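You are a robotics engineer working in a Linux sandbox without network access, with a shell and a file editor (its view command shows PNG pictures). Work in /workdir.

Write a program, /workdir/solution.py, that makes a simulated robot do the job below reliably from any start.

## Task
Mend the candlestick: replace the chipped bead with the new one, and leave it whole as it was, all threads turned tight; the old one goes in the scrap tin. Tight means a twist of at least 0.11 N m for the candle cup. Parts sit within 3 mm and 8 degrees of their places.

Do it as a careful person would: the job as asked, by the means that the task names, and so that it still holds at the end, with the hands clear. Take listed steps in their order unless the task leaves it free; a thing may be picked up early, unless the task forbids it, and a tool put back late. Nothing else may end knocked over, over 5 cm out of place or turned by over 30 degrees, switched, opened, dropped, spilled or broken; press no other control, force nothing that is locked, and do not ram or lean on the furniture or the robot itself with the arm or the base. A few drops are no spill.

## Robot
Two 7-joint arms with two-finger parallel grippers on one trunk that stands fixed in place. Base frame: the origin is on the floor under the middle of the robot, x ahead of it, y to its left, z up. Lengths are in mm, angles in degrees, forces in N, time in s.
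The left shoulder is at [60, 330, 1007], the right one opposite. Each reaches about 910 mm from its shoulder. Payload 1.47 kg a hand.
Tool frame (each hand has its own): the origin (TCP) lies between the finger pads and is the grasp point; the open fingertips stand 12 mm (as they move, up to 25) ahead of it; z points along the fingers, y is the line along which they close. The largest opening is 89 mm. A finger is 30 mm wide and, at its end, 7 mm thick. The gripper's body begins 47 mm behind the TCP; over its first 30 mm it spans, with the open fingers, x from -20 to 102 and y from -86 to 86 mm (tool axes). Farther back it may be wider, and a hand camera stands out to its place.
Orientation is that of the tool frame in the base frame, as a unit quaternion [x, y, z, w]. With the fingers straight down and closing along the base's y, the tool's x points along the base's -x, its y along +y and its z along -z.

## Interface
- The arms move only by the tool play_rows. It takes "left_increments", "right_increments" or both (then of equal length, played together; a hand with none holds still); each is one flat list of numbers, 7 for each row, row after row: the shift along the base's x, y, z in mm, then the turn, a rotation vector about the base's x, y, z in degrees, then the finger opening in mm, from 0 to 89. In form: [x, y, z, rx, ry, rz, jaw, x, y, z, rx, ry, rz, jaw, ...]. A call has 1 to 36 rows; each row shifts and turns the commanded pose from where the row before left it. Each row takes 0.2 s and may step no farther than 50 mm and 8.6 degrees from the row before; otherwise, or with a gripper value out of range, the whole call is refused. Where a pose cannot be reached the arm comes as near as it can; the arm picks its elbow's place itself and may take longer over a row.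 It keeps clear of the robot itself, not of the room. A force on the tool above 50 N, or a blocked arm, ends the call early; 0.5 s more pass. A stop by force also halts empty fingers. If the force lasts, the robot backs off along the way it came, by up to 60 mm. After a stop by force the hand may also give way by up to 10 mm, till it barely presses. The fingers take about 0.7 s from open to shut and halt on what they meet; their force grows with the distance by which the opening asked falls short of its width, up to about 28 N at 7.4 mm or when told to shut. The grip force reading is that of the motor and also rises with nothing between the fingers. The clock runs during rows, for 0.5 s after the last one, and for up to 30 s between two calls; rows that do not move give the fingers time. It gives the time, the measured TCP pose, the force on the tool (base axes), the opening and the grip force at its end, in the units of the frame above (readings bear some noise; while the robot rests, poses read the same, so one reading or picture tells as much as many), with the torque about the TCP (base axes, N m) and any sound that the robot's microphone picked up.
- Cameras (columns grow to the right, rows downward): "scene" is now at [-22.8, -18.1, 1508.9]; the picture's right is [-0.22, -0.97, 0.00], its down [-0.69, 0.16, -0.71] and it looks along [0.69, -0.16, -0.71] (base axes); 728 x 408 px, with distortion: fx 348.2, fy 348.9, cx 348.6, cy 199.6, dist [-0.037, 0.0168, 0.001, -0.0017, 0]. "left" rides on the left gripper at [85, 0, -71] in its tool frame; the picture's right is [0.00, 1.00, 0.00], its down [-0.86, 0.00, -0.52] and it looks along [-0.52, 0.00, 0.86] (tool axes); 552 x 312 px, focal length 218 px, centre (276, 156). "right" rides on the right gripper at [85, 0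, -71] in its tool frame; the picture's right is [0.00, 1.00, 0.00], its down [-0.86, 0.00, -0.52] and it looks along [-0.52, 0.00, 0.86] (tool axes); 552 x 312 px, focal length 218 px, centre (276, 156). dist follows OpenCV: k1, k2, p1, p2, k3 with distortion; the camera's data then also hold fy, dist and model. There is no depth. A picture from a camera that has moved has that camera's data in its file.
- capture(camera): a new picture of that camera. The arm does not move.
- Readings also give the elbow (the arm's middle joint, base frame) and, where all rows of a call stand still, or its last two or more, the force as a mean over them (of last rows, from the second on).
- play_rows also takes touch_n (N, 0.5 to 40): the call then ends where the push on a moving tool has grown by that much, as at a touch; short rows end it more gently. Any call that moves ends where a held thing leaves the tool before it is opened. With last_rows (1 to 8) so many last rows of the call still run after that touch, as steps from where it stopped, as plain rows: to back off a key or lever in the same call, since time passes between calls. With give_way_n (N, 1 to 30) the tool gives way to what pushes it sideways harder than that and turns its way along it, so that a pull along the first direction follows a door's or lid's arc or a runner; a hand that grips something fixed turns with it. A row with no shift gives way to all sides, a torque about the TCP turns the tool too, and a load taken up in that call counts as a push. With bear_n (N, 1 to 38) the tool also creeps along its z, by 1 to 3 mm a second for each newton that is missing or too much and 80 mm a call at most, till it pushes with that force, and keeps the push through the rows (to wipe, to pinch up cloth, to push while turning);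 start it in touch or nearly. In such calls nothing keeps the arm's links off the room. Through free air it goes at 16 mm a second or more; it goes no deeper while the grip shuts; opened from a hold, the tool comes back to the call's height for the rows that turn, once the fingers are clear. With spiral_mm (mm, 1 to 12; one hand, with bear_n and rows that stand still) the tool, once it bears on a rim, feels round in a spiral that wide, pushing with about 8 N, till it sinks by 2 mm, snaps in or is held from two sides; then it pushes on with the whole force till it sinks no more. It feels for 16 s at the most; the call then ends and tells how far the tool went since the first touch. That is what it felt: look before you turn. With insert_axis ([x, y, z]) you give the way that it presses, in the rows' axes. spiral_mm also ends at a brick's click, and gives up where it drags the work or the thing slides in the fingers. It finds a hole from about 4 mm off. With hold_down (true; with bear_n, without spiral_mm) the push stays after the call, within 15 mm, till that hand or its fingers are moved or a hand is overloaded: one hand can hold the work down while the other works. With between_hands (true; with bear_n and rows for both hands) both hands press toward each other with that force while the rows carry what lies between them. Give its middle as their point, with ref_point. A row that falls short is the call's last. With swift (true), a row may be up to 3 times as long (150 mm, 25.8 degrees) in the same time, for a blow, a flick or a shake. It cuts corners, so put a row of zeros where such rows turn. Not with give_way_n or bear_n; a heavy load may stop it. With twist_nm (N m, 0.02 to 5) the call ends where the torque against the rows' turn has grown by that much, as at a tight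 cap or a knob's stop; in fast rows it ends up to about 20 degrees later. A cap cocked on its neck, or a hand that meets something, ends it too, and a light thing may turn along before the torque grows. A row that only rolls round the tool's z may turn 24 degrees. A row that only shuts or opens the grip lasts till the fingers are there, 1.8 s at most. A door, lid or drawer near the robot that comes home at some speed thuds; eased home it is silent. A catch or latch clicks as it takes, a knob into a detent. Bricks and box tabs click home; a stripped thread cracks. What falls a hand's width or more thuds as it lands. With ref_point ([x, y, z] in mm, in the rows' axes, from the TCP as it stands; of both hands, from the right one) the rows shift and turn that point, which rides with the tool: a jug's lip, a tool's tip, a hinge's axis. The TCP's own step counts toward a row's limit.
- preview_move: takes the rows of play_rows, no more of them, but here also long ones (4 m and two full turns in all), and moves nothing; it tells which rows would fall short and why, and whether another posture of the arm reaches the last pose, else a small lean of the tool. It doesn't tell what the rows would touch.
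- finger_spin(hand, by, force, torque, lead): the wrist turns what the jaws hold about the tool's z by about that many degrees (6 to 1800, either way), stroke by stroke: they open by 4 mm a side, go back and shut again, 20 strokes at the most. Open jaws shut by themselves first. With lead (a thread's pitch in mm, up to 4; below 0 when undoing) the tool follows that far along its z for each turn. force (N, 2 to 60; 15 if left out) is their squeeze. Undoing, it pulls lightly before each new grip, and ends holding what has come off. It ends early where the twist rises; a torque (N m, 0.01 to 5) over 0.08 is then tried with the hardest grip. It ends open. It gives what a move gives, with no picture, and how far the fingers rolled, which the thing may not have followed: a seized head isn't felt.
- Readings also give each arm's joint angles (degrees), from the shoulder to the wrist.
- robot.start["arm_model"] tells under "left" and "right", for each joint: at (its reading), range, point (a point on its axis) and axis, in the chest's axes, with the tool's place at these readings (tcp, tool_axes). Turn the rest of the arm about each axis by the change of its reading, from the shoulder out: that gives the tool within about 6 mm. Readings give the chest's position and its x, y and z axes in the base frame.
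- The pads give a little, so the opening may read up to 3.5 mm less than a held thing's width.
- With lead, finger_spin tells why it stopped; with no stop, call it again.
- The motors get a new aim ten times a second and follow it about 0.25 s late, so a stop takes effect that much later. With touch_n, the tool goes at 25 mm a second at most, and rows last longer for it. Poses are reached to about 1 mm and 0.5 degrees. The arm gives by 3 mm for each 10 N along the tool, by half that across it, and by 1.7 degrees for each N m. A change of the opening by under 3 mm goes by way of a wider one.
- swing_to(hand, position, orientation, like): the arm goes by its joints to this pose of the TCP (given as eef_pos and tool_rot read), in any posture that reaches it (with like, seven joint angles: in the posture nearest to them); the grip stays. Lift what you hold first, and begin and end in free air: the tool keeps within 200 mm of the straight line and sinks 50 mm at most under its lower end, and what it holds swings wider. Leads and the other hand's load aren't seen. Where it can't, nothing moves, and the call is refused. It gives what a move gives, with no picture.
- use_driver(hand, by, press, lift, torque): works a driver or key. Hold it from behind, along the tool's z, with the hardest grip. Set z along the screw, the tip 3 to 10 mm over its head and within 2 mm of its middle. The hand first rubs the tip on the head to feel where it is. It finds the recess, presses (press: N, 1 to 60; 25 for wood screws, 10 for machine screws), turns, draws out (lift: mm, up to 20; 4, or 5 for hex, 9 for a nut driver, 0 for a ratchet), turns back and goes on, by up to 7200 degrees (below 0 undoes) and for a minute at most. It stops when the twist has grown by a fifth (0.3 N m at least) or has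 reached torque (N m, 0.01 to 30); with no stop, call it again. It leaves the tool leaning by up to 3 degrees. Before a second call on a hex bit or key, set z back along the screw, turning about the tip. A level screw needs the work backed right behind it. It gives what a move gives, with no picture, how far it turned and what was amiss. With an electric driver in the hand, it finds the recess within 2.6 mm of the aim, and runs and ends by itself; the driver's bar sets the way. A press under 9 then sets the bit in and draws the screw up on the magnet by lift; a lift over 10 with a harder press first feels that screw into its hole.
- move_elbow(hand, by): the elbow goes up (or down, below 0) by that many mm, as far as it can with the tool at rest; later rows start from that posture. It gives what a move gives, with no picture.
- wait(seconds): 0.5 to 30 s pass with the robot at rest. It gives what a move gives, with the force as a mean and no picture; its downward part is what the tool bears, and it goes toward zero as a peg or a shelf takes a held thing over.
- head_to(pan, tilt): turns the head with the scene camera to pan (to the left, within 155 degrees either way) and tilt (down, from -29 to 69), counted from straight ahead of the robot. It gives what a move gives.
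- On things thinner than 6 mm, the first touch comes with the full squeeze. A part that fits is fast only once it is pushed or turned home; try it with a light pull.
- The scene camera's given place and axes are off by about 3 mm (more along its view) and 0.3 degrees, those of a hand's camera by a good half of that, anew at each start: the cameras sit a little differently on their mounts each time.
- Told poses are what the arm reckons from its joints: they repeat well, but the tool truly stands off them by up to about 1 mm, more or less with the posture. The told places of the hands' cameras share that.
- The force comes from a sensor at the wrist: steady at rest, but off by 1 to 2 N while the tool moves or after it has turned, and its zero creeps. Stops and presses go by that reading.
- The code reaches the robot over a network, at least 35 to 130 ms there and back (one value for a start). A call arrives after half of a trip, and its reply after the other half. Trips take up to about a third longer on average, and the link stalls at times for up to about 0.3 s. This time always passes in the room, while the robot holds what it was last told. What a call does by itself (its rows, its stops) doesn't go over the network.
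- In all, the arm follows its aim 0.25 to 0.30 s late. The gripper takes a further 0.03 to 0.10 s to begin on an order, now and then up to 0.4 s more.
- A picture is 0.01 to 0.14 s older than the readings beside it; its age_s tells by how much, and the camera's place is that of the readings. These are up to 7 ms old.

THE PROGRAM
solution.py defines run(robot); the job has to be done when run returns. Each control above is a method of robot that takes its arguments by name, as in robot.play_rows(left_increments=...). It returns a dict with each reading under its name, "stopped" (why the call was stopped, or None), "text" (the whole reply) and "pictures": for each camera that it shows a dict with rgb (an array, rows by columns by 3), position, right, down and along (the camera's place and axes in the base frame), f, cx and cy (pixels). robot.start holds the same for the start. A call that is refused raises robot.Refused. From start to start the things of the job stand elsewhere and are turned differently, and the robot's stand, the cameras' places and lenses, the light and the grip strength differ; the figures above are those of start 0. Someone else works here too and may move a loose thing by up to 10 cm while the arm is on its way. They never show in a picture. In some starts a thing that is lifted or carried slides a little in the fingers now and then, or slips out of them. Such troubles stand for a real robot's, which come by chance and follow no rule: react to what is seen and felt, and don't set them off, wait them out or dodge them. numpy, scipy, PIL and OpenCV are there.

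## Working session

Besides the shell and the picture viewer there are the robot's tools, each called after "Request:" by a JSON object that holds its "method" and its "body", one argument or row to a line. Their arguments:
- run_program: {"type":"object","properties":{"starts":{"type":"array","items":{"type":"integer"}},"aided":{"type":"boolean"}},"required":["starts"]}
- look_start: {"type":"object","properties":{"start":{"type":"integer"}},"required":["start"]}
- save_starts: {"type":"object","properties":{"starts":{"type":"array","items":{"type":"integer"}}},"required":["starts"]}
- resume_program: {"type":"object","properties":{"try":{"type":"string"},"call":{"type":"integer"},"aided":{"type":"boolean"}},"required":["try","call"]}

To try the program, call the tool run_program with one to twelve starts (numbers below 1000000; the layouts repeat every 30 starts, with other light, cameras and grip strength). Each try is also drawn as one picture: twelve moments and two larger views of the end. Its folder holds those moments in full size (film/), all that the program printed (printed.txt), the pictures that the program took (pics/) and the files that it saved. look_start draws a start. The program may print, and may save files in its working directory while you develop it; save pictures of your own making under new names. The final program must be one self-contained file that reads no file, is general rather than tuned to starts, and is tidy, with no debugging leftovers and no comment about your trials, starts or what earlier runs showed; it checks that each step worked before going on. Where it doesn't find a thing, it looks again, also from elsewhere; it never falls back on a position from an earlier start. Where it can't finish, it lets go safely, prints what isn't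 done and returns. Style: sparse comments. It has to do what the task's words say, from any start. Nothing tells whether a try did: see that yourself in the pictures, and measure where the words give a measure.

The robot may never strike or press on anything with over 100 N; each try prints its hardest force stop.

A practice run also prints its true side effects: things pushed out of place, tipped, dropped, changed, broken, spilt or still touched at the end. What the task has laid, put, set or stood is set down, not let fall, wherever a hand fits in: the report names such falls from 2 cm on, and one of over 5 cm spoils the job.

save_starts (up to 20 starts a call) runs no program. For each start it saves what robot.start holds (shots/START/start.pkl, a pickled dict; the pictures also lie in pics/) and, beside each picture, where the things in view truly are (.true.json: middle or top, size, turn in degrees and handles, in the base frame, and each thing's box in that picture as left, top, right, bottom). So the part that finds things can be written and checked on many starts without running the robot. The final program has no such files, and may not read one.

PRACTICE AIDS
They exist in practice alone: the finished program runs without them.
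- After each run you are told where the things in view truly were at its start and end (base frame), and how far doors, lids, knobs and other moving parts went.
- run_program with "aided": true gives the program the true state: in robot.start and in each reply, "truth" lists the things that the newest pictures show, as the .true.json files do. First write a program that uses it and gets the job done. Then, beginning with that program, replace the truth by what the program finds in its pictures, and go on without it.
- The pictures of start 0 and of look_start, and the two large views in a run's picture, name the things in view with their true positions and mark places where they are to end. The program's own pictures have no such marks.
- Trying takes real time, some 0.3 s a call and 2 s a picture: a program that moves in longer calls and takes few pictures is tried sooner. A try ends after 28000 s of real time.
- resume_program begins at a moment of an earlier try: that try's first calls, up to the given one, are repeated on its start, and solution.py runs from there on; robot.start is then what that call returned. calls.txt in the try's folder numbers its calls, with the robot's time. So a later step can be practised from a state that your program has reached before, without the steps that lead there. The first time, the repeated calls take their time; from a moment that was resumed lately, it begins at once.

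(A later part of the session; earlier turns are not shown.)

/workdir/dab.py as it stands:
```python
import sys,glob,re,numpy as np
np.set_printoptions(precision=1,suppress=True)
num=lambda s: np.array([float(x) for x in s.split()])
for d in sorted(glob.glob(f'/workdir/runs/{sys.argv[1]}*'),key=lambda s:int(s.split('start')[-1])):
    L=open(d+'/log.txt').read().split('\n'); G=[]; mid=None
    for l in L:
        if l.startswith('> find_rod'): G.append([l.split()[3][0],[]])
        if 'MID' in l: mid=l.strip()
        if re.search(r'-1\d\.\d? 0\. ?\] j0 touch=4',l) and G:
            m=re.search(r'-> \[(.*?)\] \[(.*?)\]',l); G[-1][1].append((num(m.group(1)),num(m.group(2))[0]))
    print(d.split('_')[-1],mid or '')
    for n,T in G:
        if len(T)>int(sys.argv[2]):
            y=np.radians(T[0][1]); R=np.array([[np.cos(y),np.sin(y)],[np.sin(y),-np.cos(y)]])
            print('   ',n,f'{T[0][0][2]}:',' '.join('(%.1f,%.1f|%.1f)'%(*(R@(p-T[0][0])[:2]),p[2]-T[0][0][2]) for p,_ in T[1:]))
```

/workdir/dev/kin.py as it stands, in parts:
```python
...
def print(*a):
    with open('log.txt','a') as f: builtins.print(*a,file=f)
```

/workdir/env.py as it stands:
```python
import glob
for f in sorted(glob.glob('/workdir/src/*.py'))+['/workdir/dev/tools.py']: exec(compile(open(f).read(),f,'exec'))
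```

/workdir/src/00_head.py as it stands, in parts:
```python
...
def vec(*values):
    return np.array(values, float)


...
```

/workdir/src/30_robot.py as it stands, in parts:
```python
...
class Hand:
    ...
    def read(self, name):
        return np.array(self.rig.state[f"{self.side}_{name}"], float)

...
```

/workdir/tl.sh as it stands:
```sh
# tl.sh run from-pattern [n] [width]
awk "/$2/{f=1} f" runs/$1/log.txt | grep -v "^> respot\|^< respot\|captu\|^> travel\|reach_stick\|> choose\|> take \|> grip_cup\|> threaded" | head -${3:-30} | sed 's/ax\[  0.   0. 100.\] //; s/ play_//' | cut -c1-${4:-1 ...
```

Request:
{"method": "run_program", "body": {
  "starts": [4,12,1,3,14,15,16,18,19,20,23,24],
  "aided": true
}}

```text
start 4: the program ran to its end; ended at 363 s after 197 calls; force stops 0; side effects: none; picture: runs/020_start4/film.png
truly, at the start (base frame, mm): candlestick foot middle [627.0, -51.0, 839.0], turned -142.0 degrees; large blue bead middle [627.0, -51.0, 801.0], turned -142.0 degrees; large yellow bead middle [627.0, -51.0, 823.0], turned -142.0 degrees; large red bead middle [627.0, -51.0, 843.0], turned -142.0 degrees; large yellow bead middle [627.0, -51.0, 863.0], turned -142.0 degrees; new bead middle [579.0, 215.0, 775.0], turned 176.0 degrees; brass drip dish middle [627.0, -51.0, 907.0], turned -142.0 degrees; candle cup middle [627.0, -51.0, 929.0], turned -142.0 degrees; chipped bead middle [627.0, -51.0, 885.0], turned -142.0 degrees; stick scrap top [468.0, -146.0, 764.0], turned -111.0 degrees; scrap tin middle [468.0, -146.0, 774.0], turned -111.0 degrees; spare bead tray middle [476.0, 209.0, 766.0], turned -84.0 degrees; polished cabochon stone middle [675.0, -220.0, 765.0], turned -90.0 degrees; round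 medallion blank middle [670.0, -305.0, 762.0], turned -90.0 degrees; polished cabochon stone middle [700.0, -260.0, 765.0], turned -90.0 degrees
truly, at the end (base frame, mm): candlestick foot middle [627.0, -49.0, 839.0], turned -142.0 degrees; large blue bead middle [627.0, -49.0, 801.0], turned -142.0 degrees; large yellow bead middle [627.0, -49.0, 823.0], turned -142.0 degrees; large red bead middle [627.0, -49.0, 843.0], turned -143.0 degrees; large yellow bead middle [627.0, -49.0, 863.0], turned -143.0 degrees; new bead middle [627.0, -50.0, 885.0], turned -159.0 degrees; brass drip dish middle [627.0, -49.0, 907.0], turned -158.0 degrees; candle cup middle [627.0, -49.0, 929.0], turned 50.0 degrees; chipped bead middle [472.0, -140.0, 779.0], turned -140.0 degrees; stick scrap top [468.0, -146.0, 764.0], turned -111.0 degrees; candlestick leaflet middle [500.0, 532.0, 893.0], turned -88.0 degrees; scrap tin middle [468.0, -146.0, 774.0], turned -111.0 degrees; round medallion blank middle [670.0, -305.0, 762.0], turned -90.0 degrees; polished cabochon stone middle [675.0, -220.0, 765.0], turned -90.0 degrees; polished cabochon stone middle [700.0, -260.0, 765.0], turned -90.0 degrees; round medallion blank middle [715.0, -340.0, 762.0], turned -90.0 degrees
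truly, parts that move: tape measure rewind button slides from 0 (shut) to 1 (open) mm: -0 at the start, -0 to -0 on the way, -0 at the end

start 12: the program ran to its end; ended at 375 s after 200 calls; force stops 0; side effects: none; picture: runs/020_start12/film.png
truly, at the start (base frame, mm): candlestick foot middle [567.0, 104.0, 839.0], turned -86.0 degrees; large blue bead middle [567.0, 104.0, 801.0], turned -86.0 degrees; large yellow bead middle [567.0, 104.0, 823.0], turned -86.0 degrees; large red bead middle [567.0, 104.0, 843.0], turned -86.0 degrees; large yellow bead middle [567.0, 104.0, 863.0], turned -86.0 degrees; new bead middle [743.0, 91.0, 775.0], turned -56.0 degrees; brass drip dish middle [567.0, 104.0, 907.0], turned -86.0 degrees; candle cup middle [567.0, 104.0, 929.0], turned -86.0 degrees; chipped bead middle [567.0, 104.0, 885.0], turned -86.0 degrees; stick scrap top [561.0, -95.0, 764.0], turned -102.0 degrees; scrap tin middle [561.0, -95.0, 774.0], turned -102.0 degrees; spare bead tray middle [515.0, 266.0, 766.0], turned -90.0 degrees
truly, at the end (base frame, mm): candlestick foot middle [567.0, 104.0, 839.0], turned -87.0 degrees; large blue bead middle [567.0, 104.0, 801.0], turned -87.0 degrees; large yellow bead middle [567.0, 104.0, 823.0], turned -87.0 degrees; large red bead middle [567.0, 104.0, 843.0], turned -87.0 degrees; large yellow bead middle [567.0, 104.0, 863.0], turned -87.0 degrees; new bead middle [567.0, 104.0, 885.0], turned -53.0 degrees; brass drip dish middle [566.0, 104.0, 907.0], turned -72.0 degrees; candle cup middle [567.0, 104.0, 929.0], turned 24.0 degrees; chipped bead middle [565.0, -96.0, 779.0], turned -106.0 degrees; stick scrap top [561.0, -95.0, 764.0], turned -102.0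 degrees; spare bead tray middle [515.0, 266.0, 766.0], turned -90.0 degrees; candlestick leaflet middle [565.0, 579.0, 893.0], turned -88.0 degrees; glue tube cap middle [728.0, 341.0, 770.0], turned -49.0 degrees; small flowered vase middle [749.0, 303.0, 789.0], turned -150.0 degrees; kitchen scale tare button middle [729.0, -475.0, 779.0], slid to -0.0 (shut 0.0, open 2.0); glue tube cap middle [745.0, 335.0, 770.0], turned -48.0 degrees
truly, parts that move: tape measure rewind button slides from 0 (shut) to 1 (open) mm: -0 at the start, -0 to -0 on the way, -0 at the end; kitchen scale tare button slides from 0 (shut) to 2 (open) mm: -0 at the start, -0 to -0 on the way, -0 at the end

start 1: the program ran to its end; ended at 390 s after 211 calls; force stops 0; side effects: none; picture: runs/020_start1/film.png
truly, at the start (base frame, mm): candlestick foot middle [531.0, 173.0, 839.0], turned -134.0 degrees; large blue bead middle [531.0, 173.0, 801.0], turned -134.0 degrees; large yellow bead middle [531.0, 173.0, 823.0], turned -134.0 degrees; large red bead middle [531.0, 173.0, 843.0], turned -134.0 degrees; large yellow bead middle [531.0, 173.0, 863.0], turned -134.0 degrees; new bead middle [658.0, 182.0, 775.0], turned 34.0 degrees; brass drip dish middle [531.0, 173.0, 907.0], turned -134.0 degrees; candle cup middle [531.0, 173.0, 929.0], turned -134.0 degrees; chipped bead middle [531.0, 173.0, 885.0], turned -134.0 degrees; stick scrap top [604.0, 28.0, 764.0], turned -173.0 degrees; scrap tin middle [604.0, 28.0, 774.0], turned -173.0 degrees; spare bead tray middle [512.0, 327.0, 766.0], turned -96.0 degrees; candlestick leaflet middle [567.0, 633.0, 893.0], turned -93.0 degrees; polished cabochon stone middle [725.0, -120.0, 765.0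], turned -90.0 degrees
truly, at the end (base frame, mm): candlestick foot middle [532.0, 173.0, 839.0], turned -136.0 degrees; large blue bead middle [532.0, 173.0, 801.0], turned -136.0 degrees; large yellow bead middle [532.0, 173.0, 823.0], turned -136.0 degrees; large red bead middle [532.0, 173.0, 843.0], turned -136.0 degrees; large yellow bead middle [532.0, 173.0, 863.0], turned -137.0 degrees; new bead middle [532.0, 173.0, 885.0], turned 28.0 degrees; brass drip dish middle [532.0, 173.0, 907.0], turned -136.0 degrees; candle cup middle [532.0, 173.0, 929.0], turned -3.0 degrees; chipped bead middle [600.0, 25.0, 779.0], turned -139.0 degrees; stick scrap top [604.0, 28.0, 764.0], turned -173.0 degrees; spare bead tray middle [512.0, 327.0, 766.0], turned -96.0 degrees; long beading needle middle [755.0, 362.0, 827.0], turned -153.0 degrees; candlestick leaflet middle [567.0, 633.0, 893.0], turned -93.0 degrees; small flowered vase middle [749.0, 353.0, 789.0], turned -150.0 degrees; kitchen scale tare button middle [729.0, -425.0, 779.0], slid to -0.0 (shut 0.0, open 2.0); glue tube cap middle [728.0, 391.0, 770.0], turned -49.0 degrees
truly, parts that move: kitchen scale tare button slides from 0 (shut) to 2 (open) mm: -0 at the start, -0 to -0 on the way, -0 at the end; tape measure rewind button slides from 0 (shut) to 1 (open) mm: -0 at the start, -0 to -0 on the way, -0 at the end

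start 3: the program ran to its end; ended at 393 s after 208 calls; force stops 0; side effects: none; picture: runs/020_start3/film.png
truly, at the start (base frame, mm): candlestick foot middle [638.0, 80.0, 839.0], turned -83.0 degrees; large blue bead middle [638.0, 80.0, 801.0], turned -83.0 degrees; large yellow bead middle [638.0, 80.0, 823.0], turned -83.0 degrees; large red bead middle [638.0, 80.0, 843.0], turned -83.0 degrees; large yellow bead middle [638.0, 80.0, 863.0], turned -83.0 degrees; new bead middle [632.0, 205.0, 775.0], turned 72.0 degrees; brass drip dish middle [638.0, 80.0, 907.0], turned -83.0 degrees; candle cup middle [638.0, 80.0, 929.0], turned -83.0 degrees; chipped bead middle [638.0, 80.0, 885.0], turned -83.0 degrees; stick scrap top [552.0, -68.0, 764.0], turned -96.0 degrees; scrap tin middle [552.0, -68.0, 774.0], turned -96.0 degrees
truly, at the end (base frame, mm): candlestick foot middle [637.0, 80.0, 839.0], turned -84.0 degrees; large blue bead middle [638.0, 80.0, 801.0], turned -84.0 degrees; large yellow bead middle [638.0, 80.0, 823.0], turned -84.0 degrees; large red bead middle [638.0, 80.0, 843.0], turned -84.0 degrees; large yellow bead middle [638.0, 80.0, 863.0], turned -85.0 degrees; new bead middle [638.0, 80.0, 885.0], turned -62.0 degrees; brass drip dish middle [637.0, 80.0, 907.0], turned -85.0 degrees; candle cup middle [637.0, 80.0, 929.0], turned 91.0 degrees; chipped bead middle [561.0, -69.0, 779.0], turned -96.0 degrees; stick scrap top [552.0, -68.0, 764.0], turned -96.0 degrees; spare bead tray middle [515.0, 317.0, 766.0], turned -80.0 degrees; candlestick leaflet middle [561.0, 629.0, 893.0], turned -93.0 degrees; small flowered vase middle [749.0, 353.0, 789.0], turned -150.0 degrees; kitchen scale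 tare button middle [729.0, -425.0, 779.0], slid to -0.0 (shut 0.0, open 2.0)
truly, parts that move: tape measure rewind button slides from 0 (shut) to 1 (open) mm: -0 at the start, -0 to -0 on the way, -0 at the end; kitchen scale tare button slides from 0 (shut) to 2 (open) mm: -0 at the start, -0 to -0 on the way, -0 at the end

start 14: the program ran to its end; ended at 371 s after 200 calls; force stops 0; side effects: none; picture: runs/020_start14/film.png
truly, at the start (base frame, mm): candlestick foot middle [522.0, 86.0, 839.0], turned -57.0 degrees; large blue bead middle [522.0, 86.0, 801.0], turned -57.0 degrees; large yellow bead middle [522.0, 86.0, 823.0], turned -57.0 degrees; large red bead middle [522.0, 86.0, 843.0], turned -57.0 degrees; large yellow bead middle [522.0, 86.0, 863.0], turned -57.0 degrees; new bead middle [685.0, 87.0, 775.0], turned 60.0 degrees; brass drip dish middle [522.0, 86.0, 907.0], turned -57.0 degrees; candle cup middle [522.0, 86.0, 929.0], turned -57.0 degrees; chipped bead middle [522.0, 86.0, 885.0], turned -57.0 degrees; stick scrap top [541.0, -80.0, 764.0], turned -84.0 degrees; scrap tin middle [541.0, -80.0, 774.0], turned -84.0 degrees; spare bead tray middle [560.0, 331.0, 766.0], turned -103.0 degrees
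truly, at the end (base frame, mm): candlestick foot middle [523.0, 87.0, 839.0], turned -57.0 degrees; large blue bead middle [523.0, 87.0, 801.0], turned -57.0 degrees; large yellow bead middle [523.0, 87.0, 823.0], turned -57.0 degrees; large red bead middle [523.0, 87.0, 843.0], turned -58.0 degrees; large yellow bead middle [523.0, 87.0, 863.0], turned -58.0 degrees; new bead middle [523.0, 88.0, 885.0], turned -14.0 degrees; brass drip dish middle [523.0, 88.0, 907.0], turned -44.0 degrees; candle cup middle [523.0, 87.0, 929.0], turned 137.0 degrees; chipped bead middle [543.0, -79.0, 779.0], turned -69.0 degrees; stick scrap top [541.0, -80.0, 764.0], turned -84.0 degrees; spare bead tray middle [560.0, 331.0, 766.0], turned -103.0 degrees; candlestick leaflet middle [574.0, 633.0, 893.0], turned -90.0 degrees; small flowered vase middle [749.0, 353.0, 789.0], turned -150.0 degrees; kitchen scale tare button middle [729.0, -425.0, 779.0], slid to -0.0 (shut 0.0, open 2.0); scrap tin middle [541.0, -80.0, 774.0], turned -84.0 degrees
truly, parts that move: kitchen scale tare button slides from 0 (shut) to 2 (open) mm: -0 at the start, -0 to -0 on the way, -0 at the end; packing drawer slides from 0 (shut) to 320 (open) mm: 0 at the start, 0 to 0 on the way, 0 at the end; tape measure rewind button slides from 0 (shut) to 1 (open) mm: -0 at the start, -0 to -0 on the way, -0 at the end

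start 15: the program ran to its end; ended at 427 s after 233 calls; force stops 0; side effects: none; picture: runs/020_start15/film.png
truly, at the start (base frame, mm): candlestick foot middle [599.0, 88.0, 839.0], turned -90.0 degrees; large blue bead middle [599.0, 88.0, 801.0], turned -90.0 degrees; large yellow bead middle [599.0, 88.0, 823.0], turned -90.0 degrees; large red bead middle [599.0, 88.0, 843.0], turned -90.0 degrees; large yellow bead middle [599.0, 88.0, 863.0], turned -90.0 degrees; new bead middle [680.0, 260.0, 775.0], turned -118.0 degrees; brass drip dish middle [599.0, 88.0, 907.0], turned -90.0 degrees; candle cup middle [599.0, 88.0, 929.0], turned -90.0 degrees; chipped bead middle [599.0, 88.0, 885.0], turned -90.0 degrees; stick scrap top [804.0, 66.0, 764.0], turned -85.0 degrees; spare bead tray middle [573.0, 298.0, 766.0], turned -81.0 degrees
truly, at the end (base frame, mm): candlestick foot middle [599.0, 89.0, 839.0], turned -90.0 degrees; large blue bead middle [600.0, 89.0, 801.0], turned -90.0 degrees; large yellow bead middle [600.0, 89.0, 823.0], turned -90.0 degrees; large red bead middle [600.0, 89.0, 843.0], turned -91.0 degrees; large yellow bead middle [600.0, 89.0, 863.0], turned -91.0 degrees; new bead middle [600.0, 88.0, 885.0], turned -110.0 degrees; brass drip dish middle [600.0, 88.0, 907.0], turned -162.0 degrees; candle cup middle [599.0, 89.0, 929.0], turned 88.0 degrees; chipped bead middle [815.0, 63.0, 779.0], turned -88.0 degrees; stick scrap top [804.0, 66.0, 764.0], turned -85.0 degrees; spare bead tray middle [573.0, 298.0, 766.0], turned -81.0 degrees; candlestick leaflet middle [609.0, 618.0, 893.0], turned -87.0 degrees
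truly, parts that move: tape measure rewind button slides from 0 (shut) to 1 (open) mm: -0 at the start, -0 to -0 on the way, -0 at the end
Setback: the drip dish does not slide down the rod.

start 16: the program ran to its end; ended at 421 s after 217 calls; force stops 0; side effects: none; picture: runs/020_start16/film.png
truly, at the start (base frame, mm): candlestick foot middle [672.0, 202.0, 839.0], turned -85.0 degrees; large blue bead middle [672.0, 202.0, 801.0], turned -85.0 degrees; large yellow bead middle [672.0, 202.0, 823.0], turned -85.0 degrees; large red bead middle [672.0, 202.0, 843.0], turned -85.0 degrees; large yellow bead middle [672.0, 202.0, 863.0], turned -85.0 degrees; new bead middle [635.0, 103.0, 775.0], turned 173.0 degrees; brass drip dish middle [672.0, 202.0, 907.0], turned -85.0 degrees; candle cup middle [672.0, 202.0, 929.0], turned -85.0 degrees; chipped bead middle [672.0, 202.0, 885.0], turned -85.0 degrees; stick scrap top [667.0, -14.0, 764.0], turned -103.0 degrees
truly, at the end (base frame, mm): candlestick foot middle [673.0, 202.0, 839.0], turned -85.0 degrees; large blue bead middle [673.0, 202.0, 801.0], turned -86.0 degrees; large yellow bead middle [673.0, 202.0, 823.0], turned -86.0 degrees; large red bead middle [673.0, 202.0, 843.0], turned -86.0 degrees; large yellow bead middle [673.0, 202.0, 863.0], turned -86.0 degrees; new bead middle [673.0, 202.0, 885.0], turned -86.0 degrees; brass drip dish middle [673.0, 201.0, 907.0], turned -104.0 degrees; candle cup middle [673.0, 202.0, 929.0], turned 117.0 degrees; chipped bead middle [670.0, -13.0, 779.0], turned -100.0 degrees; stick scrap top [667.0, -14.0, 764.0], turned -103.0 degrees; spare bead tray middle [658.0, 353.0, 766.0], turned -67.0 degrees
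truly, parts that move: tape measure rewind button slides from 0 (shut) to 1 (open) mm: -0 at the start, -0 to -0 on the way, -0 at the end
Setback: the drip dish slipped out of the fingers.

start 18: the program ran to its end; ended at 418 s after 225 calls; force stops 0; side effects: none; picture: runs/020_start18/film.png
truly, at the start (base frame, mm): candlestick foot middle [680.0, -60.0, 839.0], turned -97.0 degrees; large blue bead middle [680.0, -60.0, 801.0], turned -97.0 degrees; large yellow bead middle [680.0, -60.0, 823.0], turned -97.0 degrees; large red bead middle [680.0, -60.0, 843.0], turned -97.0 degrees; large yellow bead middle [680.0, -60.0, 863.0], turned -97.0 degrees; new bead middle [629.0, 169.0, 775.0], turned -150.0 degrees; brass drip dish middle [680.0, -60.0, 907.0], turned -97.0 degrees; candle cup middle [680.0, -60.0, 929.0], turned -97.0 degrees; chipped bead middle [680.0, -60.0, 885.0], turned -97.0 degrees; stick scrap top [535.0, -140.0, 764.0], turned -102.0 degrees; scrap tin middle [535.0, -140.0, 774.0], turned -102.0 degrees; spare bead tray middle [528.0, 297.0, 766.0], turned -105.0 degrees; round medallion blank middle [720.0, -255.0, 762.0], turned -90.0 degrees; polished cabochon stone middle [725.0, -170.0, 765.0], turned -90.0 degrees
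truly, at the end (base frame, mm): candlestick foot middle [679.0, -61.0, 839.0], turned -98.0 degrees; large blue bead middle [679.0, -61.0, 801.0], turned -99.0 degrees; large yellow bead middle [679.0, -61.0, 823.0], turned -99.0 degrees; large red bead middle [679.0, -61.0, 843.0], turned -99.0 degrees; large yellow bead middle [679.0, -61.0, 863.0], turned -99.0 degrees; new bead middle [679.0, -60.0, 885.0], turned -174.0 degrees; brass drip dish middle [679.0, -60.0, 907.0], turned -99.0 degrees; candle cup middle [679.0, -61.0, 929.0], turned 93.0 degrees; chipped bead middle [544.0, -142.0, 779.0], turned -117.0 degrees; stick scrap top [535.0, -140.0, 764.0], turned -102.0 degrees; candlestick leaflet middle [558.0, 596.0, 893.0], turned -89.0 degrees; spare bead tray middle [528.0, 297.0, 766.0], turned -105.0 degrees; scrap tin middle [535.0, -140.0, 774.0], turned -102.0 degrees; round medallion blank middle [720.0, -255.0, 762.0], turned -90.0 degrees
truly, parts that move: packing drawer slides from 0 (shut) to 320 (open) mm: 0 at the start, 0 to 0 on the way, 0 at the end; tape measure rewind button slides from 0 (shut) to 1 (open) mm: -0 at the start, -0 to -0 on the way, -0 at the end; kitchen scale tare button slides from 0 (shut) to 2 (open) mm: -0 at the start, -0 to -0 on the way, -0 at the end
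Setback: the drip dish does not slide down the rod.

start 19: the program ran to its end; ended at 370 s after 198 calls; force stops 0; side effects: none; picture: runs/020_start19/film.png
truly, at the start (base frame, mm): candlestick foot middle [627.0, 40.0, 839.0], turned -123.0 degrees; large blue bead middle [627.0, 40.0, 801.0], turned -123.0 degrees; large yellow bead middle [627.0, 40.0, 823.0], turned -123.0 degrees; large red bead middle [627.0, 40.0, 843.0], turned -123.0 degrees; large yellow bead middle [627.0, 40.0, 863.0], turned -123.0 degrees; new bead middle [609.0, 174.0, 775.0], turned 60.0 degrees; brass drip dish middle [627.0, 40.0, 907.0], turned -123.0 degrees; candle cup middle [627.0, 40.0, 929.0], turned -123.0 degrees; chipped bead middle [627.0, 40.0, 885.0], turned -123.0 degrees; stick scrap top [542.0, -130.0, 764.0], turned -114.0 degrees; spare bead tray middle [532.0, 283.0, 766.0], turned -101.0 degrees; scrap tin middle [542.0, -130.0, 774.0], turned -114.0 degrees; small flowered vase middle [749.0, 303.0, 789.0], turned -150.0 degrees
truly, at the end (base frame, mm): candlestick foot middle [626.0, 40.0, 839.0], turned -124.0 degrees; large blue bead middle [626.0, 40.0, 801.0], turned -124.0 degrees; large yellow bead middle [626.0, 40.0, 823.0], turned -124.0 degrees; large red bead middle [626.0, 40.0, 843.0], turned -124.0 degrees; large yellow bead middle [626.0, 40.0, 863.0], turned -124.0 degrees; new bead middle [626.0, 39.0, 885.0], turned 62.0 degrees; brass drip dish middle [626.0, 39.0, 907.0], turned -126.0 degrees; candle cup middle [626.0, 40.0, 929.0], turned 62.0 degrees; chipped bead middle [540.0, -129.0, 779.0], turned -135.0 degrees; stick scrap top [542.0, -130.0, 764.0], turned -114.0 degrees; spare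 bead tray middle [532.0, 283.0, 766.0], turned -101.0 degrees; candlestick leaflet middle [566.0, 580.0, 893.0], turned -89.0 degrees; kitchen scale tare button middle [729.0, -475.0, 779.0], slid to -0.0 (shut 0.0, open 2.0); small flowered vase middle [749.0, 303.0, 789.0], turned -150.0 degrees
truly, parts that move: tape measure rewind button slides from 0 (shut) to 1 (open) mm: -0 at the start, -0 to -0 on the way, -0 at the end; packing drawer slides from 0 (shut) to 320 (open) mm: 0 at the start, 0 to 0 on the way, 0 at the end; kitchen scale tare button slides from 0 (shut) to 2 (open) mm: -0 at the start, -0 to -0 on the way, -0 at the end

start 20: the program ran to its end; ended at 370 s after 195 calls; force stops 0; side effects: none; picture: runs/020_start20/film.png
truly, at the start (base frame, mm): candlestick foot middle [590.0, -34.0, 839.0], turned -109.0 degrees; large blue bead middle [590.0, -34.0, 801.0], turned -109.0 degrees; large yellow bead middle [590.0, -34.0, 823.0], turned -109.0 degrees; large red bead middle [590.0, -34.0, 843.0], turned -109.0 degrees; large yellow bead middle [590.0, -34.0, 863.0], turned -109.0 degrees; new bead middle [705.0, 65.0, 775.0], turned 135.0 degrees; brass drip dish middle [590.0, -34.0, 907.0], turned -109.0 degrees; candle cup middle [590.0, -34.0, 929.0], turned -109.0 degrees; chipped bead middle [590.0, -34.0, 885.0], turned -109.0 degrees; stick scrap top [588.0, -227.0, 764.0], turned -77.0 degrees; spare bead tray middle [569.0, 175.0, 766.0], turned -82.0 degrees
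truly, at the end (base frame, mm): candlestick foot middle [590.0, -34.0, 839.0], turned -108.0 degrees; large blue bead middle [590.0, -34.0, 801.0], turned -108.0 degrees; large yellow bead middle [590.0, -34.0, 823.0], turned -109.0 degrees; large red bead middle [590.0, -34.0, 843.0], turned -109.0 degrees; large yellow bead middle [590.0, -34.0, 863.0], turned -109.0 degrees; new bead middle [589.0, -33.0, 885.0], turned 134.0 degrees; brass drip dish middle [589.0, -33.0, 907.0], turned -107.0 degrees; candle cup middle [590.0, -34.0, 929.0], turned 82.0 degrees; chipped bead middle [587.0, -231.0, 779.0], turned -126.0 degrees; stick scrap top [588.0, -227.0, 764.0], turned -77.0 degrees; candlestick leaflet middle [602.0, 477.0, 893.0], turned -88.0 degrees; scrap tin middle [588.0, -227.0, 774.0], turned -77.0 degrees; spare bead tray middle [569.0, 175.0, 766.0], turned -82.0 degrees
truly, parts that move: packing drawer slides from 0 (shut) to 320 (open) mm: 0 at the start, 0 to 0 on the way, 0 at the end; tape measure rewind button slides from 0 (shut) to 1 (open) mm: -0 at the start, -0 to -0 on the way, -0 at the end

start 23: the program ran to its end; ended at 417 s after 228 calls; force stops 0; side effects: none; picture: runs/020_start23/film.png
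truly, at the start (base frame, mm): candlestick foot middle [657.0, -14.0, 839.0], turned -105.0 degrees; large blue bead middle [657.0, -14.0, 801.0], turned -105.0 degrees; large yellow bead middle [657.0, -14.0, 823.0], turned -105.0 degrees; large red bead middle [657.0, -14.0, 843.0], turned -105.0 degrees; large yellow bead middle [657.0, -14.0, 863.0], turned -105.0 degrees; new bead middle [798.0, 136.0, 775.0], turned 134.0 degrees; brass drip dish middle [657.0, -14.0, 907.0], turned -105.0 degrees; candle cup middle [657.0, -14.0, 929.0], turned -105.0 degrees; chipped bead middle [657.0, -14.0, 885.0], turned -105.0 degrees; stick scrap top [620.0, -164.0, 764.0], turned -89.0 degrees; scrap tin middle [620.0, -164.0, 774.0], turned -89.0 degrees; spare bead tray middle [650.0, 203.0, 766.0], turned -71.0 degrees
truly, at the end (base frame, mm): candlestick foot middle [656.0, -14.0, 839.0], turned -105.0 degrees; large blue bead middle [656.0, -14.0, 801.0], turned -105.0 degrees; large yellow bead middle [656.0, -14.0, 823.0], turned -105.0 degrees; large red bead middle [656.0, -14.0, 843.0], turned -106.0 degrees; large yellow bead middle [656.0, -14.0, 863.0], turned -106.0 degrees; new bead middle [656.0, -14.0, 885.0], turned 144.0 degrees; brass drip dish middle [656.0, -13.0, 907.0], turned -138.0 degrees; candle cup middle [656.0, -14.0, 929.0], turned 82.0 degrees; chipped bead middle [623.0, -168.0, 779.0], turned -118.0 degrees; stick scrap top [620.0, -164.0, 764.0], turned -89.0 degrees; candlestick leaflet middle [673.0, 518.0, 893.0], turned -90.0 degrees; scrap tin middle [620.0, -164.0, 774.0], turned -89.0 degrees
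truly, parts that move: packing drawer slides from 0 (shut) to 320 (open) mm: 0 at the start, 0 to 0 on the way, 0 at the end; tape measure rewind button slides from 0 (shut) to 1 (open) mm: -0 at the start, -0 to -0 on the way, -0 at the end
Setback: the new bead does not slide down the rod.

start 24: the program ran to its end; ended at 377 s after 209 calls; force stops 0; side effects: none; picture: runs/020_start24/film.png
truly, at the start (base frame, mm): candlestick foot middle [586.0, 13.0, 839.0], turned -125.0 degrees; large blue bead middle [586.0, 13.0, 801.0], turned -125.0 degrees; large yellow bead middle [586.0, 13.0, 823.0], turned -125.0 degrees; large red bead middle [586.0, 13.0, 843.0], turned -125.0 degrees; large yellow bead middle [586.0, 13.0, 863.0], turned -125.0 degrees; new bead middle [580.0, -105.0, 775.0], turned 75.0 degrees; brass drip dish middle [586.0, 13.0, 907.0], turned -125.0 degrees; candle cup middle [586.0, 13.0, 929.0], turned -125.0 degrees; chipped bead middle [586.0, 13.0, 885.0], turned -125.0 degrees; stick scrap top [539.0, -209.0, 764.0], turned -81.0 degrees; spare bead tray middle [538.0, 180.0, 766.0], turned -96.0 degrees; scrap tin middle [539.0, -209.0, 774.0], turned -81.0 degrees
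truly, at the end (base frame, mm): candlestick foot middle [586.0, 13.0, 839.0], turned -125.0 degrees; large blue bead middle [586.0, 13.0, 801.0], turned -126.0 degrees; large yellow bead middle [586.0, 13.0, 823.0], turned -126.0 degrees; large red bead middle [586.0, 13.0, 843.0], turned -126.0 degrees; large yellow bead middle [586.0, 13.0, 863.0], turned -126.0 degrees; new bead middle [587.0, 13.0, 885.0], turned 132.0 degrees; brass drip dish middle [586.0, 13.0, 907.0], turned -127.0 degrees; candle cup middle [586.0, 13.0, 929.0], turned 64.0 degrees; chipped bead middle [544.0, -215.0, 779.0], turned -142.0 degrees; stick scrap top [539.0, -209.0, 764.0], turned -81.0 degrees; candlestick leaflet middle [560.0, 494.0, 893.0], turned -87.0 degrees; spare bead tray middle [538.0, 180.0, 766.0], turned -96.0 degrees; long beading needle middle [751.0, 214.0, 826.0], turned -153.0 degrees; long beading needle middle [752.0, 213.0, 827.0], turned -152.0 degrees; long beading needle middle [755.0, 212.0, 827.0], turned -153.0 degrees; kitchen scale tare button middle [729.0, -575.0, 779.0], slid to -0.0 (shut 0.0, open 2.0)
truly, parts that move: tape measure rewind button slides from 0 (shut) to 1 (open) mm: -0 at the start, -0 to -0 on the way, -0 at the end; packing drawer slides from 0 (shut) to 320 (open) mm: 0 at the start, 0 to 0 on the way, 0 at the end; kitchen scale tare button slides from 0 (shut) to 2 (open) mm: -0 at the start, -0 to -0 on the way, -0 at the end
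```

```bash
cd /workdir && python sm.py 020
```

```text
020_start1 dabs b1 d2 c7 | twist rows x,25,4 | rim 973.6
      #191 SLID cup [0.2 -0.6 18. 0.6]->[0.4 0.1 16.3 3.4]
      #197 SLID cup [0.4 -0.6 17.9 4. ]->[1. 0.2 14.7 3.8]
020_start3 dabs b1 d1 c4 | twist rows x,20,10,3 | rim 972.4
      #108 SLID new [-0.8 -0.5 12.3 0.8]->[-1. -0.2 15.3 0.2]
      #144 SLID cup [0.8 1.4 15.1 0.1]->[-0.2 -1.3 15.2 0.6]
      #184 SLID cup [0.9 1. 18.2 0.4]->[1.9 -0. 15.7 0.5]
      #190 SLID cup [-0.1 0.5 18.3 0.4]->[1.5 1. 14.5 0.2]
      #194 SLID cup [-0.4 0.5 18.9 0.3]->[-0.2 0.9 15.8 0.6]
020_start4 dabs b1 d1 c1 | twist rows x,12,3 | rim 972.7
      #62 SLID cup [-0.5 -0.5 13.4 0.1]->[0.7 0.1 16.2 0.1]
020_start12 dabs b1 d2 c1 | twist rows x,16,5 | rim 972.8
020_start14 dabs b1 d3 c1 | twist rows x,15,4 | rim 972.4
020_start15 dabs b1 d1 d1 c7 | twist rows x,15,3 | rim 972.9
      #61 SLID cup [0.6 -0.1 12.2 0.2]->[0.4 0.3 16.4 0.2]
      #149 SLID dish [-0.7 -0.1 16.5 0.3]->[-1.5 0. 19.1 0.1]
020_start16 dabs b1 d1 c3 | twist rows x,16,7 | rim 972.8
      #154 SLID cup [-1.2 -0.1 16.4 0.4]->[-0.3 0.1 34.9 0.3]
020_start18 dabs b1 d1 d1 c2 | twist rows x,15,6 | rim 972.8
020_start19 dabs b1 d1 c1 | twist rows x,9,3 | rim 972.9
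020_start20 dabs b1 d1 c1 | twist rows x,21,3 | rim 971.7
      #65 SLID cup [-1.2 -0. 12.8 0.3]->[1.5 -0.6 13.1 0.1]
      #182 SLID cup [1. 0.5 19.3 1. ]->[0.8 -0.5 16.2 0.3]
020_start23 dabs b1 b1 d1 c1 | twist rows x,21,3 | rim 974.3
      #107 f reach approached as far as the arm can: row 1 (row 1: the arm is stretched; short by 4.0 mm and 0.0 degrees)
      #147 JUMP(741 -223 768 -163 0) <dish 812 -169 767 -163 0>
      #209 SLID cup [-1.1 -0.3 18.2 0.1]->[0.2 0.5 15.6 2.9]
      #215 SLID cup [-1.8 -0.2 19.9 3. ]->[-2.2 0.5 16.6 3. ]
020_start24 dabs b1 d1 c7 | twist rows x,10,3 | rim 974.0
```

```bash
cd /workdir && for r in 15 18 23; do echo == $r; grep -B6 -m1 "does not slide" runs/020_start$r/log.txt | sed 's/ play_//' | cut -c1-210 | head -6; done; echo == 16; sh tl.sh 020_start16 "^152 " 16 230; echo == 1;  sh tl.sh 020_start1 "^190 " 14 400 | sed 's/(left hand): the torque grew by the amount asked; the commanded pose is now the measured one//; s/<new[^>]*>//; s/<dish[^>]*>//' | cut -c1-220
```

```text
== 15
   fit 1 Fit([598.9  88.  760. ] ax[  0.2   0.  100. ] s0.98) 
< reach_stick view cpu 0.2
128 231.8 l n4 d[ 0.4 -0.2 -22.6 -0. ] j0 -> [598.8 87.0 954.3] [-24.2 0.3 -0.2] F[0.0 -0.2 -1.5] T0.0 w54.4 <dish 598 87 939 -164 1>
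129 235.9 l n17 d[ 0. 0. -19.5 0. ] j0 touch=4 -> [599.0 87.0 935.3] [-24.2 0.2 -0.3] F[0.0 0.1 -0.9] T0.0 w54.4 <dish 599 87 920 -164 1>
130 237.2 l n3 d[0. 0. -9.1 0. ] j0 touch=8 give_=1 -> [598.9 87.1 925.9] [-24.2 0.2 -0.3] F[0.0 -0.2 -1.1] T0.01 w54.4 <dish 598 87 910 -164 1>
131 239.0 l n6 d[0. 0. -8.7 0. ] j0 touch=6 -> [599.2 86.6 922.7] [-24.2 -0.1 -0.1] F[-0.1 0.6 4.6] T-0.01 w54.4 <new 599 88 885 -108 0> <dish 599 87 907 -163 0>
== 18
< reach_stick view cpu 0.2
130 237.1 r n4 d[ 0.8 0.3 -19.2 0. ] j0 -> [678.9 -59.5 955.0] [23.4 -0.1 0.3] F[0.1 0.2 -1.3] T0.0 w55.7 <dish 679 -60 939 -97 0>
131 241.1 r n17 d[ 0. 0. -19.5 0. ] j0 touch=4 -> [679.1 -59.9 936.7] [23.4 -0.1 0.3] F[0.0 0.0 -0.8] T0.0 w55.7 <dish 679 -60 921 -97 0>
132 242.3 r n3 d[ 0. 0. -10.1 0. ] j0 touch=8 give_=1 -> [679.1 -59.5 926.8] [23.4 -0.2 0.3] F[0.0 0.1 -1.2] T0.0 w55.7 <dish 679 -60 911 -97 0>
133 244.5 r n7 d[0. 0. -9.2 0. ] j0 touch=6 -> [678.9 -59.7 923.2] [23.5 -0.4 0.2] F[0.6 -0.2 0.4] T0.0 w55.7 !TOUCH 7 <new 679 -60 885 -172 0> <dish 679 -60 907 -97 0>
134 245.9 r n4 d[0. 0. -5.6 0. ] j0 touch=6 -> [679.1 -59.5 923.1] [23.5 -0.6 0.1] F[-0.6 -0.5 5.5] T0.0 w55.7 <new 679 -59 885 -172 0>
== 23
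   fit 1 Fit([656.6 -12.8 760. ] ax[ -0.3  -0.4 100. ] s0.99) 
< reach_stick view cpu 0.2
112 200.0 r n8 d[-8.8 -6.6 -15. 0. ] j0 -> [647.2 -17.9 960.6] [28.2 -45.2 0.3] F[0.2 -0.2 -0.5] T0.04 w39.6 <new 655 -14 946 147 0>
113 204.1 r n17 d[ 0. 0. -19.5 0. ] j0 touch=4 -> [648.0 -18.1 942.3] [28.3 -45. 0.1] F[-0.3 0.5 -0.7] T-0.07 w39.6 !TOUCH 17 <new 656 -14 928 147 0>
114 206.7 r n10 d[ 0. 0. -39.5 0. ] j0 touch=8 give_=1 -> [648.2 -18.2 902.9] [28.3 -45. 0.1] F[0.0 -0.1 -0.6] T0.02 w39.6 <new 656 -15 889 147 0>
115 208.6 r n7 d[0. 0. -9.1 0. ] j0 touch=6 -> [648.8 -18.0 899.1] [28.4 -45.3 -0.1] F[-0.5 -0.9 4.2] T0.02 w39.6 <new 656 -14 885 147 0>
== 16
   fit 1 Fit([726.1  98.9 778.9] s0.86) 
   fit 3 Fit([726.1  98.9 779. ] s0.94) 
   fit 3 Fit([726.2  98.9 779. ] s0.94) 
< close_in True cpu 1.0
153 279.7 l n1 d[0. 0. 0. 0.] j0 -> [725.6 98.9 795.4] [-60. 0.2 -0.4] F[-0.2 0.4 0.0] T0.01 w26.8 HELD[-1.2 -0.1 16.4 0.4]
< pick left cpu 1.1
< take True cpu 1.1
> start_cup
> find_rod candle cup 150
154 281.6 l n6 d[-18.1 6.3 179.6 0. ] j0 -> [706.3 105.7 972.9] [-60.1 0.3 -0. ] F[0.4 -0.2 -1.1] T0.01 w26.8 <cup 706 106 938 -31 0> SLID cup [-1.2 -0.1 16.4 0.4]->[-0.3 0.1 34.9 0.3]
155 288.5 l n27 d[-33.3 95.5 2.1 198.2] j0 -> [674.2 199.5 976.9] [138.4 -0.3 -0. ] F[0.9 1.5 0.1] T0.02 w26.8 <cup 675 199 942 168 0>
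   fit 1 Fit([672.4 201.2 760. ] ax[  0.  -0. 100.] s0.98) 
157 290.1 l n3 d[-1.3 1.5 -10.5 0. ] j0 -> [673.8 201.1 972.7] [138.3 0.7 -0.1] F[-0.4 0.9 7.9] T0.02 w26.8 <cup 675 201 938 168 0>
158 291.5 l n17 d[ 0. 0. -19.5 0. ] j0 touch=4 -> [673.4 201.7 971.8] [138.4 0.3 0. ] F[-0.2 0.1 -0.6] T0.0 w26.8 !TOUCH 4 <cup 674 202 937 168 2>
159 292.6 l n2 d[0.6 -1.7 2.5 0. ] j0 -> [673.7 199.9 974.4] [138.3 0.3 -0.1] F[0.1 0.0 -0.6] T0.0 w26.8 <cup 674 200 940 168 2>
160 294.6 l n9 d[ 0. 0. -10. 0.] j0 touch=4 -> [673.6 199.9 972.3] [138.3 0.3 -0.1] F[0.2 0.0 0.4] T0.0 w26.8 !TOUCH 7 <cup 674 200 938 168 2>
== 1
190 348.8 l n1 d[0. 0. 0. 0.] j0 -> [532.2 172.4 947.0] [21.8 0.6 0.1] F[-1.2 2.7 1.4] T0.06 w26.9  HELD[0.2 -0.6 18. 0.6]
191 354.8 l n27 d[-1.2 0.4 0. -80. ] j0 bear_=8 give_=1 twist=0.21 -> [532.5 172.6 945.3] [-58.4 3.4 -0.5] F[2.2 -0.8 7.2] T0.1 w26.4   <cup 532 173 929 44 0> SLID cup [0.2 -0.6 18. 0.6]->[0.4 0.1 16.3 3.4]
192 356.5 l n7 d[0. 0. 7. 0.] j0 touch=3.0 -> [532.5 172.6 945.3] [-58.4 3.5 -0.4] F[3.1 -0.6 -0.1] T-0.02 w26.4 !TOUCH 6
193 358.2 l n7 d[0. 0. 7. 0.] j0 touch=3.0 -> [532.4 172.7 945.4] [-58.5 3.6 -0.4] F[2.9 -1.2 -0.2] T-0.01 w26.4 !TOUCH 6  <cup 532 174 929 44 0>
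< threaded True cpu 0.0
194 359.2 l n1 d[0. 0. 0. 0.] j36 -> [531.2 172.9 946.2] [-58.5 3.8 -0.8] F[0.1 0.0 -0.2] T0.0 w36.5  <cup 532 173 929 44 0>
195 360.8 l n5 d[1.6 -1.9 1.8 80.1] j36 -> [533.5 171.5 947.4] [21.6 3.8 -0.8] F[0.0 -0.2 0.1] T0.01 w36.5
196 361.8 l n1 d[0. 0. 0. 0.] j0 -> [532.9 172.9 946.9] [21.8 4. -0.5] F[-0.5 2.4 0.0] T0.03 w26.9 HELD[0.4 -0.6 17.9 4. ]
197 370.3 l n27 d[-1.2 0.4 0. -80. ] j0 bear_=8 give_=1 twist=0.21 -> [532.1 173.1 943.7] [-48.8 3.8 0. ] F[-0.1 0.1 0.3] T-0.14 w25.9 !stopped in row 25   <cup 532 173 929 -3 0> SLID cup [0.4 -0.6 17.9 4. ]->[1. 0.2 14.
198 371.3 l n1 d[0. 0. 0. 0.] j36 -> [532.0 173.1 943.6] [-48.8 3.8 0. ] F[0.0 -0.2 -0.1] T0.0 w36.0
199 373.5 l n8 d[0.8 -2.1 4.4 70.5] j36 -> [533.5 171.1 947.4] [21.7 3.9 0.2] F[-0.2 -0.2 -0.2] T0.0 w36.0
200 374.5 l n1 d[0. 0. 0. 0.] j0 -> [532.9 172.8 947.6] [21.8 3.9 0.2] F[-2.4 2.4 1.1] T0.0 w26.9 HELD[0.5 -0.5 18.6 3.9]
201 376.5 l n27 d[-1.2 0.4 0. -80. ] j0 bear_=8 give_=1 twist=0.21 -> [532.6 172.7 946.2] [12.3 3.5 0. ] F[-0.1 0.1 0.7] T-0.11 w25.9 !stopped in row 4 
202 377.5 l n1 d[0. 0. 0. 0.] j36 -> [532.5 172.7 946.1] [12.4 3.5 0. ] F[0.3 -0.3 0.0] T0.01 w36.0
```

```bash
cd /workdir && cat > t1.py <<'EOF'
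from env import *
import re
num=lambda s: np.array([float(x) for x in s.split()])
for d in sorted(glob.glob('runs/01[68]_*')+glob.glob('runs/020_*'),key=lambda s:int(s.split('start')[-1])):
    L=open(d+'/log.txt').read().split('\n')
    l=next(l for l in L if re.search(r' 300\. ?\] j0',l)); dd=num(re.search(r'd\[(.*?)\]',l).group(1)); yaw=num(re.search(r'-> \[.*?\] \[(.*?)\]',l).group(1))[0]
    Y=lambda a: vec(np.sin(np.radians(a)),-np.cos(np.radians(a)))
    e=Y(yaw)-Y(yaw-300); m=-dd[:2]@e/(e@e)
    mount=re.search(r'\) (\[.*\])',next(l for l in L if l.startswith('   fit 3'))).group(1)
    # side force on closing, along tool y, at the cup
    rows=[]; prev=None
    for l in L:
        g=re.search(r'-> \[(.*?)\] \[(.*?)\] F\[(.*?)\]',l)
        if not g: continue
        p,a,F=map(num,g.groups())
        h=re.search(r'HELD\[(.*?)\]',l)
        if h: rows.append((a[0],num(h.group(1))[1]))
    rows=np.array(rows); A=np.column_stack([np.ones(len(rows)),[Y(a) for a in rows[:,0]]])
    x=np.linalg.solve(A.T@A+np.diag([0.01,1,1]),A.T@rows[:,1])
    print(d[5:],'m %.1f'%m,'true %.1f'%x[0],mount)
EOF
python t1.py; sed -i 's/r.-1\\d\\.\\d? 0/r'"'"'-1\\d\\.\\d? 0/' dab.py; python dab.py 020 1 | grep -B1 "  c " | grep -v "^--" | awk '{print $1,$NF}' | paste - -
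```

```text
d (-1.9,0.1|-0.4)	c (1.3,-1.6|-2.9)
start3 start3	c (-0.1,2.0|-2.7)
start15 start15	c (0.8,-0.3|-1.4)
start16 start16	c (1.5,-1.2|-2.3)
start18 start18	c (-2.1,0.1|-2.8)
start24 start24	c (1.5,-1.8|-3.1)Traceback (most recent call last):
  File "/workdir/t1.py", line 18, in <module>
    rows=np.array(rows); A=np.column_stack([np.ones(len(rows)),[Y(a) for a in rows[:,0]]])
                                                                              ~~~~^^^^^
IndexError: too many indices for array: array is 1-dimensional, but 2 were indexed
```

```bash
cd /workdir && sed -i "s/runs\/01\[68\]_/runs\/018_/" t1.py && python t1.py
```

```text
020_start1 m -1.0 true 0.0 [-1.79, 0.46, 0.84, -0.05, 0.01, 0.05]
018_start2 m 1.4 true 0.0 [2.69, 2.77, -4.56, 0.06, 0.11, 0.01]
020_start3 m 0.3 true -0.1 [-0.8, 0.56, -0.41, -0.02, 0.13, 0.1]
018_start4 m 0.2 true -0.1 [-0.52, 0.2, -0.06, -0.03, -0.09, -0.04]
020_start4 m 0.4 true -0.1 [-0.7, -0.05, -0.03, -0.03, -0.1, -0.04]
018_start5 m 0.2 true 0.1 [1.22, 0.14, -4.41, 0.04, 0.1, 0.04]
018_start6 m 0.8 true 0.1 [-1.23, -0.6, 1.42, -0.01, 0.01, 0.03]
018_start8 m 0.4 true -0.1 [-1.29, 1.17, -2.04, 0.11, 0.02, 0.05]
018_start9 m 0.0 true 0.1 [-1.7, 1.09, 0.42, 0.03, -0.0, 0.03]
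018_start10 m 0.2 true -0.1 [0.86, 2.73, -1.57, -0.0, 0.14, 0.06]
018_start11 m -0.7 true -0.1 [0.7, 1.04, 2.71, -0.06, 0.05, 0.02]
018_start12 m -0.7 true -0.2 [-0.78, 1.33, -3.28, 0.01, 0.14, 0.1]
020_start12 m -0.3 true -0.1 [-0.62, 1.08, -3.12, -0.0, 0.16, 0.11]
018_start13 m -0.4 true 0.2 [-0.95, 2.4, -0.43, -0.09, 0.06, 0.06]
020_start14 m 0.7 true 0.1 [0.32, 0.99, -1.7, 0.07, 0.13, 0.08]
020_start15 m -0.7 true 0.1 [-0.15, 1.13, -1.21, -0.01, -0.02, -0.0]
020_start16 m -0.1 true -0.1 [-0.23, 0.87, -0.1, -0.03, 0.01, -0.01]
018_start17 m 0.0 true 0.0 [-0.61, -0.13, -3.29, 0.03, 0.01, 0.02]
020_start18 m 0.4 true 0.1 [0.14, -0.27, 3.59, -0.11, 0.05, 0.03]
020_start19 m 0.2 true -0.1 [1.43, -0.22, -0.69, -0.0, 0.16, 0.07]
020_start20 m 1.0 true 0.0 [3.26, 2.89, -0.12, -0.08, 0.15, 0.03]
018_start22 m 0.4 true -0.1 [-0.84, 0.06, -0.47, -0.0, 0.1, 0.08]
020_start23 m 0.1 true -0.1 [-0.35, -0.01, 0.16, 0.09, -0.06, -0.04]
020_start24 m -0.7 true 0.1 [0.21, -0.37, -0.94, -0.06, 0.11, 0.06]
```

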